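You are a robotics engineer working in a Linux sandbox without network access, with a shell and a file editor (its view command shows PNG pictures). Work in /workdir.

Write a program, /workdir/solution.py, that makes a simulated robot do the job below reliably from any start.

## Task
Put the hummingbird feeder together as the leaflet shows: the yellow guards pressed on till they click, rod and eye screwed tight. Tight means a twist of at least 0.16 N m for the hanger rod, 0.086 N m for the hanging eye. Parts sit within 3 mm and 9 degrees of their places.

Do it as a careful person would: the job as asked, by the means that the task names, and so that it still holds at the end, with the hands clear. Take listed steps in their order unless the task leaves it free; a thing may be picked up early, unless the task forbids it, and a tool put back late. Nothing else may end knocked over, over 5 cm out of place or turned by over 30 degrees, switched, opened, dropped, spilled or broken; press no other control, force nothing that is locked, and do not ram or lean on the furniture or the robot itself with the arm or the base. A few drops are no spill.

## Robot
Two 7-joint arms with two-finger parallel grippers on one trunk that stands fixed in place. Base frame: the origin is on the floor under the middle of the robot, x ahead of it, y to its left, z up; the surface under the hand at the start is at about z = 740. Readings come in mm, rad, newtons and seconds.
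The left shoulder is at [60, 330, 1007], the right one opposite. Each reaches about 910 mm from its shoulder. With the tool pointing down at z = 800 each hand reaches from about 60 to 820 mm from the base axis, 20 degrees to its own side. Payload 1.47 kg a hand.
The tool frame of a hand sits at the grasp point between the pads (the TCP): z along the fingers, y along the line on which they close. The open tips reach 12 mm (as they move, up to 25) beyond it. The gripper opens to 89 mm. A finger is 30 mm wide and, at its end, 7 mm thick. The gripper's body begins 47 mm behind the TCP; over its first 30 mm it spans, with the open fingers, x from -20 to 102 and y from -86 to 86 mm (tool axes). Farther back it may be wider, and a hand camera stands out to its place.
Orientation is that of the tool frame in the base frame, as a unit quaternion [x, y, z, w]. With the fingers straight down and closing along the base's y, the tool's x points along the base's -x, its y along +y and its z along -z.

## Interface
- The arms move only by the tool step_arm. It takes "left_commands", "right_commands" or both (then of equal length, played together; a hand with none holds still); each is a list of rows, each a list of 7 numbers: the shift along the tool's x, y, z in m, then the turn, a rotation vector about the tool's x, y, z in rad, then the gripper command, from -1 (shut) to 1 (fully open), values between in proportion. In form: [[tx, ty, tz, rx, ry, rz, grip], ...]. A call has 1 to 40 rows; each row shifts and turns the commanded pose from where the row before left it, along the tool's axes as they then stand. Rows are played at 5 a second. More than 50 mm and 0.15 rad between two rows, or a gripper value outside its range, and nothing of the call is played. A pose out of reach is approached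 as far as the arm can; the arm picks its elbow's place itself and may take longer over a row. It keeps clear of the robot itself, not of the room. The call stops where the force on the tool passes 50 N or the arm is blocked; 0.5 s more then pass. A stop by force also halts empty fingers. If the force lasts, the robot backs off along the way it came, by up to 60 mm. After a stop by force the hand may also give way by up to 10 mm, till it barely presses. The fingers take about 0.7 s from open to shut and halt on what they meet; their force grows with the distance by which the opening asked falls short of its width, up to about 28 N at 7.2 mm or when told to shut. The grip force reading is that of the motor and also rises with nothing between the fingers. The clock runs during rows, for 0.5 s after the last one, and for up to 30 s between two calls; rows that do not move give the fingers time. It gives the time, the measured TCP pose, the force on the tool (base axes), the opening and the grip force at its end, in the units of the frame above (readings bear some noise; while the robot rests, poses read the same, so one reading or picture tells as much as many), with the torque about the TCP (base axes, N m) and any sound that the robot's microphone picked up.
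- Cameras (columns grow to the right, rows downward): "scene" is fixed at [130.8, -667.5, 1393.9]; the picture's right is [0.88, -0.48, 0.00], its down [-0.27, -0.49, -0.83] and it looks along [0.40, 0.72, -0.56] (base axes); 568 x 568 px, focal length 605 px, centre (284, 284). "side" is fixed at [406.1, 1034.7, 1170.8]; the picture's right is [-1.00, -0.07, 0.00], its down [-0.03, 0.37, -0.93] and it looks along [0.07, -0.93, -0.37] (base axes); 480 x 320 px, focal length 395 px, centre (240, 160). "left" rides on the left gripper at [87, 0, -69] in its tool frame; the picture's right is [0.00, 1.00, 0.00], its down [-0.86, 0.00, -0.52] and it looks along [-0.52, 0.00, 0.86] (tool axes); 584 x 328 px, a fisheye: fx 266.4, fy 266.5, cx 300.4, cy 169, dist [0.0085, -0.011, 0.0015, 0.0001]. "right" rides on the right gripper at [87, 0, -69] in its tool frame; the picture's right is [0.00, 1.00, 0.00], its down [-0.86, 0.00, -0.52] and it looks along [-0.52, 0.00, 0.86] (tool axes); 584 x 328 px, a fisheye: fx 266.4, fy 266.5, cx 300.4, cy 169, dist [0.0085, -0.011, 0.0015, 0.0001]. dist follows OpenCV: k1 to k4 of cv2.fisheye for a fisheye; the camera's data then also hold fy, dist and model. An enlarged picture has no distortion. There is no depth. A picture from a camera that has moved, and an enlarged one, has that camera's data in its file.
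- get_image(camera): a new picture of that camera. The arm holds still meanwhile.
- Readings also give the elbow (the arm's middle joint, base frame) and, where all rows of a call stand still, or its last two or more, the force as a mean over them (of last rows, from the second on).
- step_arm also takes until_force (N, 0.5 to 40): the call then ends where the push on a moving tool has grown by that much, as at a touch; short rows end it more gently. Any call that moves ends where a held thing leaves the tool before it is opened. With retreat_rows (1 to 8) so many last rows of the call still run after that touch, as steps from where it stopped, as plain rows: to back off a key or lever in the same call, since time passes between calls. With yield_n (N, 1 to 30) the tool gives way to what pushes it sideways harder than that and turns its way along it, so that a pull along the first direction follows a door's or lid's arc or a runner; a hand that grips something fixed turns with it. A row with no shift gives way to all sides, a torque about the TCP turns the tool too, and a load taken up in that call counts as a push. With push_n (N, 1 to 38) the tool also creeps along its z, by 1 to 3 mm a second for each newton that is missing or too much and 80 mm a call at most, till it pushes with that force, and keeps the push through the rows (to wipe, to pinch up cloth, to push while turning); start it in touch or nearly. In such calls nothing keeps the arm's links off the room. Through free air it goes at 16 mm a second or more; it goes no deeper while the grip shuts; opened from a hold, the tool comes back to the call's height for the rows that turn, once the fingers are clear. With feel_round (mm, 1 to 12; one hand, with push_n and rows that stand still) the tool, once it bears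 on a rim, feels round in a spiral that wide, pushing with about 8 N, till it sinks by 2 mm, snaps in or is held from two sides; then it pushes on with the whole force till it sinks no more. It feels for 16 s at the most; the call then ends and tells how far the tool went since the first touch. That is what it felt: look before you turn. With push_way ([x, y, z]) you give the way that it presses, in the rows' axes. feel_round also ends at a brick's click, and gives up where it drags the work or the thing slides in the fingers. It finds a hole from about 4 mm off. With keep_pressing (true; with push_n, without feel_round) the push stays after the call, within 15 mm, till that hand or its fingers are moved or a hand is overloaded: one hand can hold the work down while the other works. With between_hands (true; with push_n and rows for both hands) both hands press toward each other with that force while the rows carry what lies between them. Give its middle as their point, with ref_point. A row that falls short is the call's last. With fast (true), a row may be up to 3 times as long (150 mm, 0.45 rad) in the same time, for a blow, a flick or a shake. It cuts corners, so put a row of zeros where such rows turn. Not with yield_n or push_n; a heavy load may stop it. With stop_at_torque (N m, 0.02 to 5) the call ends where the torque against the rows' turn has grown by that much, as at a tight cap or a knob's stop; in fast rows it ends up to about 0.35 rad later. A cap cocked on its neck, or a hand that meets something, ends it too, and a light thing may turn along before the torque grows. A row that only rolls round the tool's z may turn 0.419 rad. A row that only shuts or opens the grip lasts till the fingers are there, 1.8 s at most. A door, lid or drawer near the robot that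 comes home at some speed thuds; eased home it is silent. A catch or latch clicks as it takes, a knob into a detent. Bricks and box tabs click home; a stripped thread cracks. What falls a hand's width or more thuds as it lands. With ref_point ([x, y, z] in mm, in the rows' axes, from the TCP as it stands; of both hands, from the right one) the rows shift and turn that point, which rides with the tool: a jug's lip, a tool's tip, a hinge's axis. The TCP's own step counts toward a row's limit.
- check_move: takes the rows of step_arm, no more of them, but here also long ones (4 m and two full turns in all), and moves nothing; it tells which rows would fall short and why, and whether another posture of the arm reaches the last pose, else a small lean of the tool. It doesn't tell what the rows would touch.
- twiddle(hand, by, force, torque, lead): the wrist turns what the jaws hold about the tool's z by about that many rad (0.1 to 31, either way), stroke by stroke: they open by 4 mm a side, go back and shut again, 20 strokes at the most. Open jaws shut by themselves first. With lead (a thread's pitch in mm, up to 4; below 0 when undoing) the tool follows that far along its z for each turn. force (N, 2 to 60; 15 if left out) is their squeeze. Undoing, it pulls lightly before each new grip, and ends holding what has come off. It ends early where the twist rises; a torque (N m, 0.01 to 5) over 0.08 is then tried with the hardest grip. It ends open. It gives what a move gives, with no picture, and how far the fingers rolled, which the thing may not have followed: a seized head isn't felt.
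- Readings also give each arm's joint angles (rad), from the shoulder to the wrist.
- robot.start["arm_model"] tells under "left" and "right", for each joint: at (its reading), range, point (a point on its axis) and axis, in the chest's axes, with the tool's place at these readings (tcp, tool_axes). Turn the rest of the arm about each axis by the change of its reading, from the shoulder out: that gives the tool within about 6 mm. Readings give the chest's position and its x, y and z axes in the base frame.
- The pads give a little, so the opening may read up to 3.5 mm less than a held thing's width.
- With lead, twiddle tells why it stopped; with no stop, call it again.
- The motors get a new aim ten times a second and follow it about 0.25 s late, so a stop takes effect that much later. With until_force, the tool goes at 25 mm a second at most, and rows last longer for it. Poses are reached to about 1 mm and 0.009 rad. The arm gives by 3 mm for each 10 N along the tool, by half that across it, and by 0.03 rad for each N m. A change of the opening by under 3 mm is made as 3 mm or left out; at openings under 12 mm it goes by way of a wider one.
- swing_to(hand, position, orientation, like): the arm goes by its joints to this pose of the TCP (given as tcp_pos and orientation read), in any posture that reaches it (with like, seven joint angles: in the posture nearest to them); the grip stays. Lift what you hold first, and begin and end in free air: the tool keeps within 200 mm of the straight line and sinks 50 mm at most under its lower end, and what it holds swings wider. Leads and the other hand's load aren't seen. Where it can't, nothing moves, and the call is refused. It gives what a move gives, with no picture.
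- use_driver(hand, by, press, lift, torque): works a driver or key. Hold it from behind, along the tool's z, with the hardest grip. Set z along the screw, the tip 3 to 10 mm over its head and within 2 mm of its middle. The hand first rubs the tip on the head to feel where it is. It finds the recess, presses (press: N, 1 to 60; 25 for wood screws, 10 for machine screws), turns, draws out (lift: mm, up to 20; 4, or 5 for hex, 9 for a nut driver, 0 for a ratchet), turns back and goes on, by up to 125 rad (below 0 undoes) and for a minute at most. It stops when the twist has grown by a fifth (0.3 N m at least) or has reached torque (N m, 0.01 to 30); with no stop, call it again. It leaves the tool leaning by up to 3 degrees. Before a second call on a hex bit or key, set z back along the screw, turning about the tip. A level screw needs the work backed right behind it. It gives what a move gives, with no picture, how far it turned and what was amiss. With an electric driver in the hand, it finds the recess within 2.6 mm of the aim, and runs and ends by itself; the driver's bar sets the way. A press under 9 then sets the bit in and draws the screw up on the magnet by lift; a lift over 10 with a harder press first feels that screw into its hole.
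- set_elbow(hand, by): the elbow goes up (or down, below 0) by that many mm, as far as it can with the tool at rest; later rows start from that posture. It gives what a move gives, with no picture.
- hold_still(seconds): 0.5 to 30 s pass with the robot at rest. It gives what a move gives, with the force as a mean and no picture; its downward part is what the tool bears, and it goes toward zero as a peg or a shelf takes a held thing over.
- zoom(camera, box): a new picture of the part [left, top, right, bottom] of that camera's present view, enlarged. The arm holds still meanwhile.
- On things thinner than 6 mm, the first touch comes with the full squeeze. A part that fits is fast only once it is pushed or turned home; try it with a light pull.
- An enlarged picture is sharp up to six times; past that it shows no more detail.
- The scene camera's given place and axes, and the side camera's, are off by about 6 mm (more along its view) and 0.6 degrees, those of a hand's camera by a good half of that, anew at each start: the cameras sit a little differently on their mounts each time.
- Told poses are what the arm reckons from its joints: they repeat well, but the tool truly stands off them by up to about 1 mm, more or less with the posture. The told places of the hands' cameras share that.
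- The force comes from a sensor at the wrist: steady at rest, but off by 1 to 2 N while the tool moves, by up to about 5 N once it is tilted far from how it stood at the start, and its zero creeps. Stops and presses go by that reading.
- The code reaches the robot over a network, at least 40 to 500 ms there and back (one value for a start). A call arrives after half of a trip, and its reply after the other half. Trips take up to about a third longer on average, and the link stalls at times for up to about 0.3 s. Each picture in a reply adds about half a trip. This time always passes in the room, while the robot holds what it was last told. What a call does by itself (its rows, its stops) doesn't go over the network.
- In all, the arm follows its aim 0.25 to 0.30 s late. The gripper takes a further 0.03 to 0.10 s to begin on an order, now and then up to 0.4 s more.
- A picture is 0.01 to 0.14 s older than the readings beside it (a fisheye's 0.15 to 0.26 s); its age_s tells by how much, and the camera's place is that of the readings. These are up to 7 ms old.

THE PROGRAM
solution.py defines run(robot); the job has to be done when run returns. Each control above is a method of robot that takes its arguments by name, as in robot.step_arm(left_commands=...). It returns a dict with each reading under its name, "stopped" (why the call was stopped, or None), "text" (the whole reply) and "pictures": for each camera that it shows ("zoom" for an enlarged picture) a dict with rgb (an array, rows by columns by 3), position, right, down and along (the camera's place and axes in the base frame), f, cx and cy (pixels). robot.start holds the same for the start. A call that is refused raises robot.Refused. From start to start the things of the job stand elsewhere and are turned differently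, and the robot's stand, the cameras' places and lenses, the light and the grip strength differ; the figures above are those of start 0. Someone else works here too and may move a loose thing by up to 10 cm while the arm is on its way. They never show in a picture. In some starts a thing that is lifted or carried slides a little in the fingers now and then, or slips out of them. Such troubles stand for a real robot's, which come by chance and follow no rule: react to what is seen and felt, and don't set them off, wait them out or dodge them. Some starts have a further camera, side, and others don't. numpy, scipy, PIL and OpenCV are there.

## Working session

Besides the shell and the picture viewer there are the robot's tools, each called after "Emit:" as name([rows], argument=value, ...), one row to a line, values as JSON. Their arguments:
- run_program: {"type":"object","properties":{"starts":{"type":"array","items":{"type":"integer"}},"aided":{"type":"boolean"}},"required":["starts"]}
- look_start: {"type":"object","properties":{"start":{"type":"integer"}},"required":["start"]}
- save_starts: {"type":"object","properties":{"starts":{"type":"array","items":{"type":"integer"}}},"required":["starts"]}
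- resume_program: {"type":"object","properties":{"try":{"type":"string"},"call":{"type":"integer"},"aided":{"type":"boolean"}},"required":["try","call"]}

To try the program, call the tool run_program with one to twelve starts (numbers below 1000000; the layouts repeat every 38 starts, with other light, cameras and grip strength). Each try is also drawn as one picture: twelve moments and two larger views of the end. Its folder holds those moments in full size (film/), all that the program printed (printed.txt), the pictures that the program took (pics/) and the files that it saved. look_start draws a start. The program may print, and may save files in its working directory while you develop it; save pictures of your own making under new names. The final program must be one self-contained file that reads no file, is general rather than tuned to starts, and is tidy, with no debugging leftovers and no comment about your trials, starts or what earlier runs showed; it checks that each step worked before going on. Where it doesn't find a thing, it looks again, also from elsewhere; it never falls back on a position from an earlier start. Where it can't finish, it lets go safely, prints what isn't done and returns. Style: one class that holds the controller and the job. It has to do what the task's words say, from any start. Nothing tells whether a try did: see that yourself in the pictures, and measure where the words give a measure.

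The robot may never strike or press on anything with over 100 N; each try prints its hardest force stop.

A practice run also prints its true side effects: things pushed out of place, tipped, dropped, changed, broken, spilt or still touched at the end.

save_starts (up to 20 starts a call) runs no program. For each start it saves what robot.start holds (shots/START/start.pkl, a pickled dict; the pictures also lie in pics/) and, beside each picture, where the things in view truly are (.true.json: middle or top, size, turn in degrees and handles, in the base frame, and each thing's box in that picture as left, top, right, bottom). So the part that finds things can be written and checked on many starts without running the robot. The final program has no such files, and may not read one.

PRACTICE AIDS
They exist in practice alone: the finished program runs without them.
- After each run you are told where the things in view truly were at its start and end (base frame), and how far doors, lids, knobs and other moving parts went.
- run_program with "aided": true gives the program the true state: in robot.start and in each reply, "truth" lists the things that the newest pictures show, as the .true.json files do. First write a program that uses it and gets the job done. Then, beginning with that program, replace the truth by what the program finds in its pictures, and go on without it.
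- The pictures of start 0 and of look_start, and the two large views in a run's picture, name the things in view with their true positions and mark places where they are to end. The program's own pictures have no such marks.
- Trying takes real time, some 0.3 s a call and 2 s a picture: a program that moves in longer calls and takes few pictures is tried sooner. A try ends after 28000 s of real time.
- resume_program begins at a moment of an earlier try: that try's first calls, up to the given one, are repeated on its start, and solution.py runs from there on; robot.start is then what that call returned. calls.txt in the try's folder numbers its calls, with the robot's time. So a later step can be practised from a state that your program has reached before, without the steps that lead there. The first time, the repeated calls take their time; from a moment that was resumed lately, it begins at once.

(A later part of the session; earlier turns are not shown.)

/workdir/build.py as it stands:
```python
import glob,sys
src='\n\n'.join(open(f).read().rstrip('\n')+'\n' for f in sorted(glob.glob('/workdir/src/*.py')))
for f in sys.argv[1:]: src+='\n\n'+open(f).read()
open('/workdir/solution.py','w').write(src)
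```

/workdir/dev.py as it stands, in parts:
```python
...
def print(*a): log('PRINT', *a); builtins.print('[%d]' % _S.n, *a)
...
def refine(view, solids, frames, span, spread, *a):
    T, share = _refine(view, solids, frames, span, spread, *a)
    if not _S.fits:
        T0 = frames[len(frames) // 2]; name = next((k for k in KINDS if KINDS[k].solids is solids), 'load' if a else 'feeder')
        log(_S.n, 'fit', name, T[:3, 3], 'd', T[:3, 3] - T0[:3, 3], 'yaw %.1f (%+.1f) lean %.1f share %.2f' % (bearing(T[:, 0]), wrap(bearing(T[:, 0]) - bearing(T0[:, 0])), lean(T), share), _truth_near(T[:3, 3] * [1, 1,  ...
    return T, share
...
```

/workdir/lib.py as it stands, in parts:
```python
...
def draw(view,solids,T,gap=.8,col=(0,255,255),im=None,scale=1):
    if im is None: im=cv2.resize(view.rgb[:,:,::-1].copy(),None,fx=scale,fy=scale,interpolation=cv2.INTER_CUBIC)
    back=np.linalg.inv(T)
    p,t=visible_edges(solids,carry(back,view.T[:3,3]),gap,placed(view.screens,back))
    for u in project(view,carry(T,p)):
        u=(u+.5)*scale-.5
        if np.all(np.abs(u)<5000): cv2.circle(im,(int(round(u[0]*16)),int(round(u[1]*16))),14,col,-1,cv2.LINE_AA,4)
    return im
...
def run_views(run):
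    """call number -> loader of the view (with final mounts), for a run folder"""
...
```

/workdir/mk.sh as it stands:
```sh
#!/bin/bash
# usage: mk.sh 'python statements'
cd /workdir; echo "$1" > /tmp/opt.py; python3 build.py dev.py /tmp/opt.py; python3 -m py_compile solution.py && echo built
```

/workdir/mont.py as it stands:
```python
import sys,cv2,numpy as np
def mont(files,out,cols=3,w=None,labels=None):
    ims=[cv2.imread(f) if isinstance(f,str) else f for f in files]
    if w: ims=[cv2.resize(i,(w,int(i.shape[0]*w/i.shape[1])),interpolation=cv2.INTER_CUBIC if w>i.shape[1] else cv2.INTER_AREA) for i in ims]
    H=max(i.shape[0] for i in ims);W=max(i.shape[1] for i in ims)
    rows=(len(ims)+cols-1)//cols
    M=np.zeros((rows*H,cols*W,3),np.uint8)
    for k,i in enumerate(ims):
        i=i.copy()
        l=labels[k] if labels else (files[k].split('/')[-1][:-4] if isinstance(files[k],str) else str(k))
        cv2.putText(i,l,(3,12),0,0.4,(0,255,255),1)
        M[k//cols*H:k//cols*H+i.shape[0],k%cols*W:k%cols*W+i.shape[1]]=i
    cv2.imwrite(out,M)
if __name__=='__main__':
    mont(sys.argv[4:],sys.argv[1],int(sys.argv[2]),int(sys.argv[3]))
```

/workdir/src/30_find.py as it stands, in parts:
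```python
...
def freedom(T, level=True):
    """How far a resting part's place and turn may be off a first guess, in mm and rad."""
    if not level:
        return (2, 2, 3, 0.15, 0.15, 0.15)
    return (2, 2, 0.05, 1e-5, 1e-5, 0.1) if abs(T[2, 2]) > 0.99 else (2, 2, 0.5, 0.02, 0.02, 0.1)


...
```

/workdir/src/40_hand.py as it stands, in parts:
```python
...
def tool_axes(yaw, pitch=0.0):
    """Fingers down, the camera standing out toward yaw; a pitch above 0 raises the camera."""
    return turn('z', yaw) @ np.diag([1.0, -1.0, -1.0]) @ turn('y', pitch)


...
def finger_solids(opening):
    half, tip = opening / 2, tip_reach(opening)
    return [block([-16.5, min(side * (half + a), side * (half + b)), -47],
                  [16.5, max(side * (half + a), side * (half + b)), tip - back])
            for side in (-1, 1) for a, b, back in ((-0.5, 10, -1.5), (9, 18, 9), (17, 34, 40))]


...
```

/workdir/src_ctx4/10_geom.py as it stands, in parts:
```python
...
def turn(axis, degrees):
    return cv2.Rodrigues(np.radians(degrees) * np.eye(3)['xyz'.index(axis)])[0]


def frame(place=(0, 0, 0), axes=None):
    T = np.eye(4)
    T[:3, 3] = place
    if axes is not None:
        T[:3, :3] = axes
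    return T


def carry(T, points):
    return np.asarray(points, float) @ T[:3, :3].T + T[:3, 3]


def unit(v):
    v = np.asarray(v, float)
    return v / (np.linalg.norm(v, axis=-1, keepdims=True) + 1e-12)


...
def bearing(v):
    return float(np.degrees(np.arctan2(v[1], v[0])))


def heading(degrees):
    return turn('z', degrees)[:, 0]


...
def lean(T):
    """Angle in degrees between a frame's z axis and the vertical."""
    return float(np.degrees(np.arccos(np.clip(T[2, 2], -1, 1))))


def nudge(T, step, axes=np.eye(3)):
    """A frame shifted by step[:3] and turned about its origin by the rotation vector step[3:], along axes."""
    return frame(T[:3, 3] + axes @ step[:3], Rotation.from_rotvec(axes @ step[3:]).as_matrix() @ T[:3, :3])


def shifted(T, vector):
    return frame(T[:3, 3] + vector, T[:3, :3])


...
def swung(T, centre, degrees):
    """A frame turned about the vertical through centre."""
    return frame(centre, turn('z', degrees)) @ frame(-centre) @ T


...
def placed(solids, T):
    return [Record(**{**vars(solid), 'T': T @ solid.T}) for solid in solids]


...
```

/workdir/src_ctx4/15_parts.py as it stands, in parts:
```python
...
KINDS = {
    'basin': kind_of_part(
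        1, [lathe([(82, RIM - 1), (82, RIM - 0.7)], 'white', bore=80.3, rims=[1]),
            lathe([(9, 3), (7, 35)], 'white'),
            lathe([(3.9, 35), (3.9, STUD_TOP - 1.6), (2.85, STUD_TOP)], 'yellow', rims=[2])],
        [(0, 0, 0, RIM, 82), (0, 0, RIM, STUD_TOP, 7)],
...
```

```bash
cd /workdir && sed -n 14,40p lib.py; grep -E "fit|PRINT|calibrate" runs/015_start23/log.txt | cut -c1-150 | head -24; awk '$1>=478 && $1<=490' runs/015_start1/log.txt | cut -c1-150
```

```text
    """call number -> loader of the view (with final mounts), for a run folder"""
    d='/workdir/runs/'+run; st=pickle.load(open(sorted(glob.glob(d+'/state*.pkl'))[-1],'rb'))[1]
    calls=[int(l.split()[0]) for l in open(d+'/calls.txt') if l.split()[-1] in('zoom','get_image')]
    files=sorted((f for f in glob.glob(d+'/pics/*.json') if not os.path.basename(f).startswith('000') and '.true' not in f),key=lambda f:int(os.path.basename(f).split('_')[0]))
    hands={};h=None
    for l in open(d+'/log.txt'):
        m=re.match(r' *(\d+) ([LR]) t',l)
        if m: hands[int(m[1])]='left' if m[2]=='L' else 'right'
    files=dict(zip(calls[::-1],files[::-1]))
    def get(n,hand=None):
        f=files[n]; p=json.load(open(f)); p['rgb']=cv2.imread(f[:-4]+'png')[:,:,::-1].copy(); p['position']=np.array(p['position'])
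        hand=hand or hands[max(k for k in hands if k<n)]
        return make_view(p,st['floor'][hand],st['mount'][hand])
    return get
 > calibrate left
  84 fit perch [636.69 189.38   0.  ] d [-4.93  4.67  0.  ] yaw -105.9 (+0.0) lean 0.0 share 0.74 perch [637.0, 175.0] y-106.0 t0 z[ 0. 15.]
  86 fit perch [638.01 185.04   0.  ] d [-3.61  0.34  0.  ] yaw -106.3 (-0.3) lean 0.0 share 0.80 perch [637.0, 175.0] y-106.0 t0 z[ 0. 15.]
  90 fit perch [641.8  184.78   0.  ] d [0.19 0.07 0.  ] yaw -106.2 (-0.2) lean 0.0 share 0.86 perch [637.0, 175.0] y-106.0 t0 z[ 0. 15.]
  92 fit perch [643.57 187.01   0.  ] d [ 1.95  2.31 -0.  ] yaw -106.2 (-0.2) lean 0.0 share 0.78 perch [637.0, 175.0] y-106.0 t0 z[ 0. 15.]
  94 fit perch [643.89 191.08   0.  ] d [2.27 6.37 0.  ] yaw -106.2 (-0.2) lean 0.0 share 0.85 perch [637.0, 175.0] y-106.0 t0 z[ 0. 15.]
 > calibrate right
  103 fit moat [ 638.23 -258.05   -0.  ] d [-0.07  4.98 -0.  ] yaw -0.0 (+0.0) lean 0.0 share 0.29 moat [639.0, -262.0] y-72.0 t0 z[ 0. 24.]
 PRINT Setback: the moat is not where it was.
 > calibrate right
  164 fit flower [ 664.28 -346.78    0.  ] d [-1.41 -1.17  0.  ] yaw 10.7 (-0.3) lean 0.0 share 0.32 flower [667.0, -347.0] y100.0 t0 z[ 0. 10.]
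 PRINT Setback: the flower is not where it was.
 > calibrate right
  227 fit flower [ 663.77 -347.6     0.  ] d [-2.11 -1.81  0.  ] yaw 11.0 (+0.2) lean 0.0 share 0.29 flower [667.0, -347.0] y100.0 t0 z[ 0. 10.]
 PRINT Setback: the flower is not where it was.
 > calibrate right
  280 fit moat [ 638.18 -257.91   -0.  ] d [-0.3   5.45 -0.  ] yaw 0.0 (+0.0) lean 0.0 share 0.31 moat [639.0, -262.0] y-72.0 t0 z[ 0. 24.]
 PRINT Setback: the moat is not where it was.
 > calibrate right
  311 fit moat [ 637.99 -257.79   -0.  ] d [-0.34  5.44  0.  ] yaw -0.0 (+0.0) lean 0.0 share 0.29 moat [639.0, -262.0] y-72.0 t0 z[ 0. 24.]
 PRINT Setback: the moat is not where it was.
 > calibrate right
  326 fit moat [ 638.01 -257.85   -0.  ] d [-0.3   5.46 -0.  ] yaw 0.0 (+0.0) lean 0.0 share 0.31 moat [639.0, -262.0] y-72.0 t0 z[ 0. 24.]
 PRINT Setback: the moat is not where it was.
   478 identify ['perch'] True -> perch [649.35 232.99   0.  ] yaw 126 lean 0 q 0.66 perch [641.0, 244.0] y126.0 t0 z[ 0. 15.]
  479 L t713 n25  [645.5 237.2  97.2] e [-0.3 -0.6 -0.4] y126 q157 F [ 0.7 -0.6  0.3] Mz -0.01 w 26.5 
   481 identify ['perch', 'eye'] False -> perch [395.97 230.7    0.36] yaw -70 lean 2 q 0.10 
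   482 identify ['perch', 'eye'] False -> eye [755.47 469.88   4.4 ] yaw -91 lean 90 q 0.00 
  483 fit perch [649.66 233.42   0.  ] d [0.32 0.43 0.  ] yaw 126.0 (-0.0) lean 0.0 share 0.90 perch [641.0, 244.0] y126.0 t0 z[ 0. 15.]
  484 L t719 n5  [645.9 237.3  44.6] e [-0.2 -1.  -0.9] y126 q160 F [ 0.6 -0.5  0.3] Mz -0.01 w 26.5 
  485 L t720 n4 {'until_force': 5.0} [646.2 236.6  27.2] e [ 0.1 -1.7 -0.4] y126 q160 F [ 0.6 -0.3  0.2] Mz -0.01 w 26.5 
  486 L t721 n1  [646.2 236.8  27.3] e [ 0.1 -1.5 -0.3] y126 q160 F [ 0.6 -0.3  0.2] Mz 0.0 w 14.7 
  487 L t722 n3  [645.9 236.6  46.8] e [-0.2 -1.7 -0.8] y126 q160 F [ 0.5 -0.5  0.2] Mz -0.01 w 14.7 
  488 L t729 n29  [525.2  56.1 102.4] e [-0.3 -0.9 -0.6] y-46 q21 F [ 0.6 -0.6  0.2] Mz 0.0 w 14.7 
  489 fit perch [525.12  57.08  75.1 ] d [ 3.23 -2.42  0.01] yaw -46.7 (-0.3) lean 0.5 share 0.87 perch [532.0, 50.0] y-46.0 t4 z[71. 89.] | flower [5
  490 fit feeder [479.29 106.36   0.  ] d [0.6  0.33 0.  ] yaw 43.9 (+0.2) lean 0.0 share 0.75 basin [479.0, 107.0] y-93.0 t0 z[ 0. 68.] | cover [478.
```

```bash
cd /workdir && cat > t8.py <<'E'
from lib import *
import time
np.set_printoptions(precision=2,suppress=True,linewidth=200)
g=run_views('015_start23')
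for n,k,P,yaw in((103,'moat',[638.3,-263,0],0),(164,'flower',[665.7,-345.6,0],11),(280,'moat',[638.5,-263.4,0],0)):
    v=g(n,'right'); v.T=v.told; v.rough=True; T0=frame(P,turn('z',yaw))
    T,s=refine(v,KINDS[k].solids,[T0],20,freedom(T0)); print(n,k,T[:3,3],s)
# slid perch
g=run_views('015_start1'); v=g(489,'left')
pose=frame([525.2,56.1,102.4],tool_axes(-46.3)); v.screens=placed(finger_solids(14.7),pose)
T=frame([525.12-3.23,57.08+2.42,75.1],turn('z',-46.4)); pinch=frame([0,0,8.4]); axes=pose[:3,:3]
T=shifted(T,heading(-46)*1.0)
solids=placed(KINDS['perch'].solids,np.linalg.inv(pinch)); t=time.time()
frames=[nudge(T@pinch,np.radians([0,0,0,0,a,0]),axes) for a in range(-12,13,3)]
for sp in (0.05,0.3,2):
    R,s=refine(v,solids,frames,9,(sp,0.5,3,0.005,0.04,0.02),axes,axes[:,0]); print(sp,(R[:3,3]-(T@pinch)[:3,3])@axes,lean(R),R[2,0],s,time.time()-t)
cv2.imwrite('v/a.png',draw(v,solids,R))
# wide look
g=run_views('015_start0'); v=g(590,'left'); st=pickle.load(open('runs/015_start0/state22.pkl','rb'))[1]
parts=[p for p in st['parts'] if p.seat is not None]
for off in (0,22,-40):
    F=frame([556+8,-2-9,0],turn('z',41.3+off)); t=time.time()
    solids=[s for p in parts for s in placed(KINDS[p.kind].solids,p.seat)]
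    T,s=refine(v,solids,[swung(F,F[:3,3],a) for a in range(-44,45,4)],20,(2,2,1e-3,1e-5,1e-5,.05)); print(off,T[:3,3],bearing(T[:,0]),s,time.time()-t)
cv2.imwrite('v/b.png',draw(v,solids,T))
mont('v/c.png',2,700,['v/a.png','v/b.png'])
E
cat mont.py; python3 t8.py
```

```text
import sys,cv2,numpy as np
def mont(files,out,cols=3,w=None,labels=None):
    ims=[cv2.imread(f) if isinstance(f,str) else f for f in files]
    if w: ims=[cv2.resize(i,(w,int(i.shape[0]*w/i.shape[1])),interpolation=cv2.INTER_CUBIC if w>i.shape[1] else cv2.INTER_AREA) for i in ims]
    H=max(i.shape[0] for i in ims);W=max(i.shape[1] for i in ims)
    rows=(len(ims)+cols-1)//cols
    M=np.zeros((rows*H,cols*W,3),np.uint8)
    for k,i in enumerate(ims):
        i=i.copy()
        l=labels[k] if labels else (files[k].split('/')[-1][:-4] if isinstance(files[k],str) else str(k))
        cv2.putText(i,l,(3,12),0,0.4,(0,255,255),1)
        M[k//cols*H:k//cols*H+i.shape[0],k%cols*W:k%cols*W+i.shape[1]]=i
    cv2.imwrite(out,M)
if __name__=='__main__':
    mont(sys.argv[4:],sys.argv[1],int(sys.argv[2]),int(sys.argv[3]))
103 moat [ 637.65 -259.09   -0.  ] 0.9662650602409638
164 flower [ 664.52 -345.19   -0.  ] 0.8259109311740891
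280 moat [ 637.61 -258.94   -0.  ] 0.963855421686747
0.05 [ 0.   -0.63  2.78] 2.978867684227898 -0.051967626250662785 0.5443037974683544 0.11445331573486328
0.3 [ 0.   -0.63  2.77] 2.9919454741009797 -0.05219556701976983 0.5316455696202531 0.21849417686462402
2 [ 0.72 -0.69  1.38] 3.7183349959912753 -0.06485164383563699 0.6815286624203821 0.32689523696899414
0 [550.25   0.95  -0.  ] 41.65196263818286 0.5470588235294118 8.418285846710205
22 [550.04   0.96  -0.  ] 41.77791806929383 0.5339082712661701 7.976994752883911
-40 [550.25   0.95  -0.  ] 41.651962638182695 0.5470588235294118 8.57820439338684[ WARN:0@26.673] global loadsave.cpp:275 findDecoder imread_('c'): can't open/read file: check file path/integrity
[ WARN:0@26.673] global loadsave.cpp:275 findDecoder imread_('p'): can't open/read file: check file path/integrity
[ WARN:0@26.673] global loadsave.cpp:275 findDecoder imread_('n'): can't open/read file: check file path/integrity
[ WARN:0@26.673] global loadsave.cpp:275 findDecoder imread_('g'): can't open/read file: check file path/integrity
Traceback (most recent call last):
  File "/workdir/t8.py", line 26, in <module>
    mont('v/c.png',2,700,['v/a.png','v/b.png'])
    ~~~~^^^^^^^^^^^^^^^^^^^^^^^^^^^^^^^^^^^^^^^
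  File "/workdir/mont.py", line 4, in mont
    if w: ims=[cv2.resize(i,(w,int(i.shape[0]*w/i.shape[1])),interpolation=cv2.INTER_CUBIC if w>i.shape[1] else cv2.INTER_AREA) for i in ims]
                                   ^^^^^^^
AttributeError: 'NoneType' object has no attribute 'shape'
```

```bash
cd /workdir && sed -i "s/g(590,'left')/g(590,'right')/; s#mont('v/c.png',2,700,\['v/a.png','v/b.png'\])#mont(['v/a.png','v/b.png'],'v/c.png',2,700)#; s/for off in (0,22,-40)/for off in (22,)/; s/for sp in (0.05,0.3,2)/for sp in (2,0.05)/" t8.py && python3 t8.py | tail -3
```

```text
2 [ 0.72 -0.69  1.38] 3.7183349959912753 -0.06485164383563699 0.6815286624203821 0.12652230262756348
0.05 [ 0.   -0.63  2.78] 2.978867684227898 -0.051967626250662785 0.5443037974683544 0.24370193481445312
22 [555.22  -2.31  -0.  ] 41.18836806392866 0.6193447737909517 8.78898811340332
```

View /workdir/v/c.png

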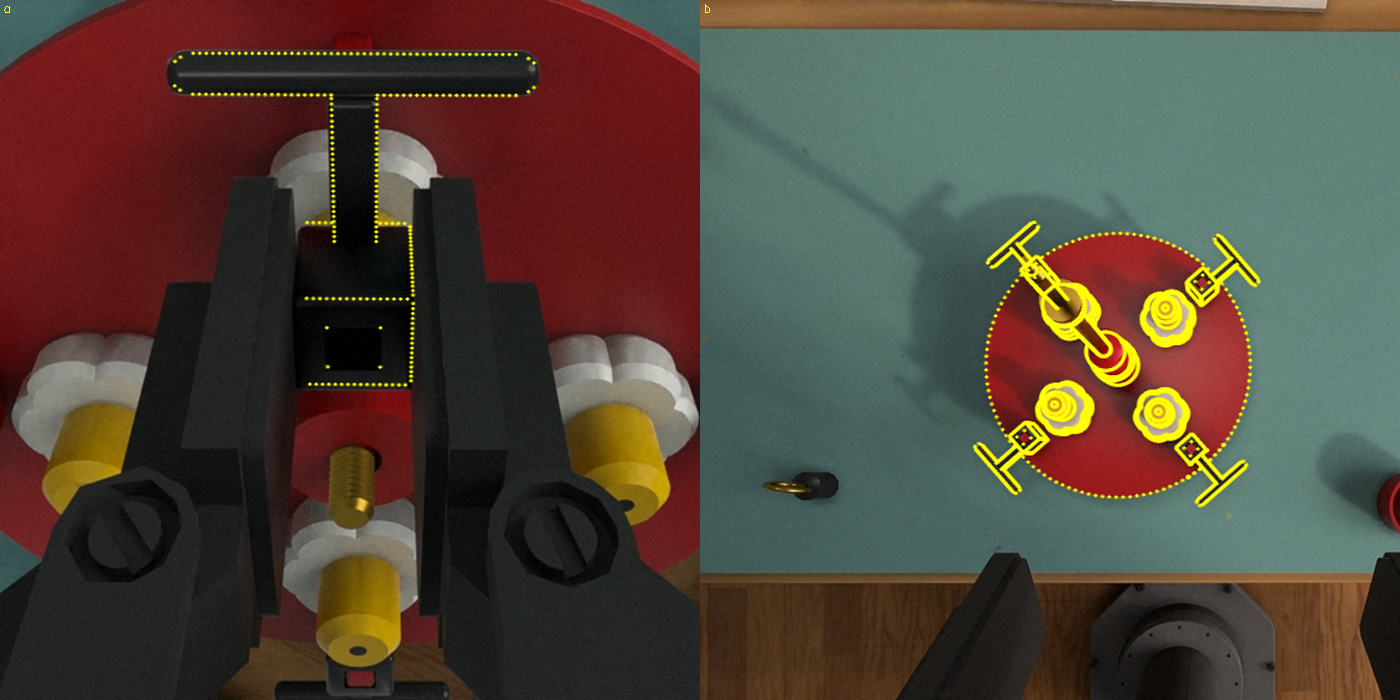

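```bash
cd /workdir && cat > t9.py <<'E'
from lib import *
np.set_printoptions(precision=2,suppress=True,linewidth=200)
g=run_views('015_start1'); st=pickle.load(open('runs/015_start1/state20.pkl','rb'))[1]
ims=[]
for n,P,yaw in((489,[525.12,57.08,75.1],-46.7),(498,[522.31,60.39,75.31],-46.1),(456,[525.59,150.3,74.72],43.8),(437,[412.2,40.85,67.58],-136.2),(418,[414.57,172.68,67.81],133.3)):
    v=g(n,'left'); wide=st['wide']['left']
    cam=v.told.copy(); 
    from_log={489:([525.2,56.1,102.4])}
    # tool pose: camera position known, yaw known, vertical
    axes=tool_axes(yaw); pose=frame(v.told[:3,3]-axes@st['lens']['left'][:3,3],axes); v.screens=placed(finger_solids(14.7),pose)
    T=frame(P,turn('z',yaw)); pinch=frame([0,0,8.4]); solids=placed(KINDS['perch'].solids,np.linalg.inv(pinch))
    ray=unit((T@pinch)[:3,3]-v.T[:3,3]); print(n,'pinch in tool',carry(np.linalg.inv(pose),(T@pinch)[:3,3]))
    for d in (0,2,4):
      for a in (-4,0,4):
        F=nudge(shifted(T@pinch,ray*d/-ray[2]),np.radians([0,0,0,0,a,0]),axes)
        R,s=refine(v,solids,[F],3,(3,1,3,.005,.1,.02),axes); print('   ',d,a,(R[:3,3]-(T@pinch)[:3,3])@axes,'tilt %.1f'%np.degrees(R[2,0]),'%.2f'%s) if n==489 or a==0 and d<4 else 0
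    ims.append(draw(v,solids,R))
mont(ims[:3],'v/c.png',3,600)
E
python3 t9.py
```

```text
489 pinch in tool [-2.39  0.53 19.19]
    0 -4 [-0.57  0.07 -0.23] tilt -2.4 0.93
    0 0 [ 0.42  0.13 -1.02] tilt -0.4 0.92
    0 4 [ 1.17  0.14 -1.42] tilt 1.7 0.94
    2 -4 [-1.89 -0.01  0.97] tilt -4.1 0.77
    2 0 [-0.79  0.06  0.07] tilt -1.7 0.88
    2 4 [ 0.15 -0.02  1.96] tilt 5.6 0.89
    4 -4 [-3.48 -0.19  2.61] tilt -5.8 0.71
    4 0 [-1.85 -0.18  3.14] tilt 1.1 0.82
    4 4 [-0.98 -0.16  3.04] tilt 4.3 0.89
498 pinch in tool [-2.88  0.68 18.78]
    0 0 [ 0.42  0.09 -0.9 ] tilt -0.6 0.93
    2 0 [-0.43  0.04 -0.13] tilt -1.6 0.94
456 pinch in tool [-7.44  0.36 18.27]
    0 0 [ 0.03  0.04 -0.85] tilt -0.4 0.81
    2 0 [-1.84 -0.2   0.89] tilt -2.2 0.72
437 pinch in tool [167.5    0.13  17.21]
    0 0 [-0.64 -0.1  -0.96] tilt -0.5 0.81
    2 0 [0.71 0.02 0.79] tilt 0.7 0.85
418 pinch in tool [166.79   0.14  19.28]
    0 0 [-0.44  0.1  -0.57] tilt -0.3 0.81
    2 0 [0.76 0.11 0.82] tilt 0.3 0.81
```

```bash
cd /workdir
./mk.sh 'STOP=99
LIMIT=6500
def after(job):
    if not job.mounted("eye") or not job.mounted("eye")[0].fast: return
    log("==== crack test"); eye = job.mounted("eye")[0]; hand = job.nearer_hand(); job.take_over(hand)
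    zero = job.grip_from_above(hand, eye); job.press(hand, 24); job.heard = ""
    for i in range(16):
        job.follow(hand, [swung(job.aim[hand], eye.T[:3, 3], -2.5)] * 3)
        t = job.twist_felt(hand, eye) - zero
        if t > .36 or "crack" in job.heard: break
    builtins.print("crack test: step %d twist %.2f" % (i, t), "crack" in job.heard)
    job.follow(hand, [raised(job.aim[hand], 10)]); job.set_jaws(hand, 38.); job.rise(hand, 70); job.park(hand)
'
```

```text
built
```

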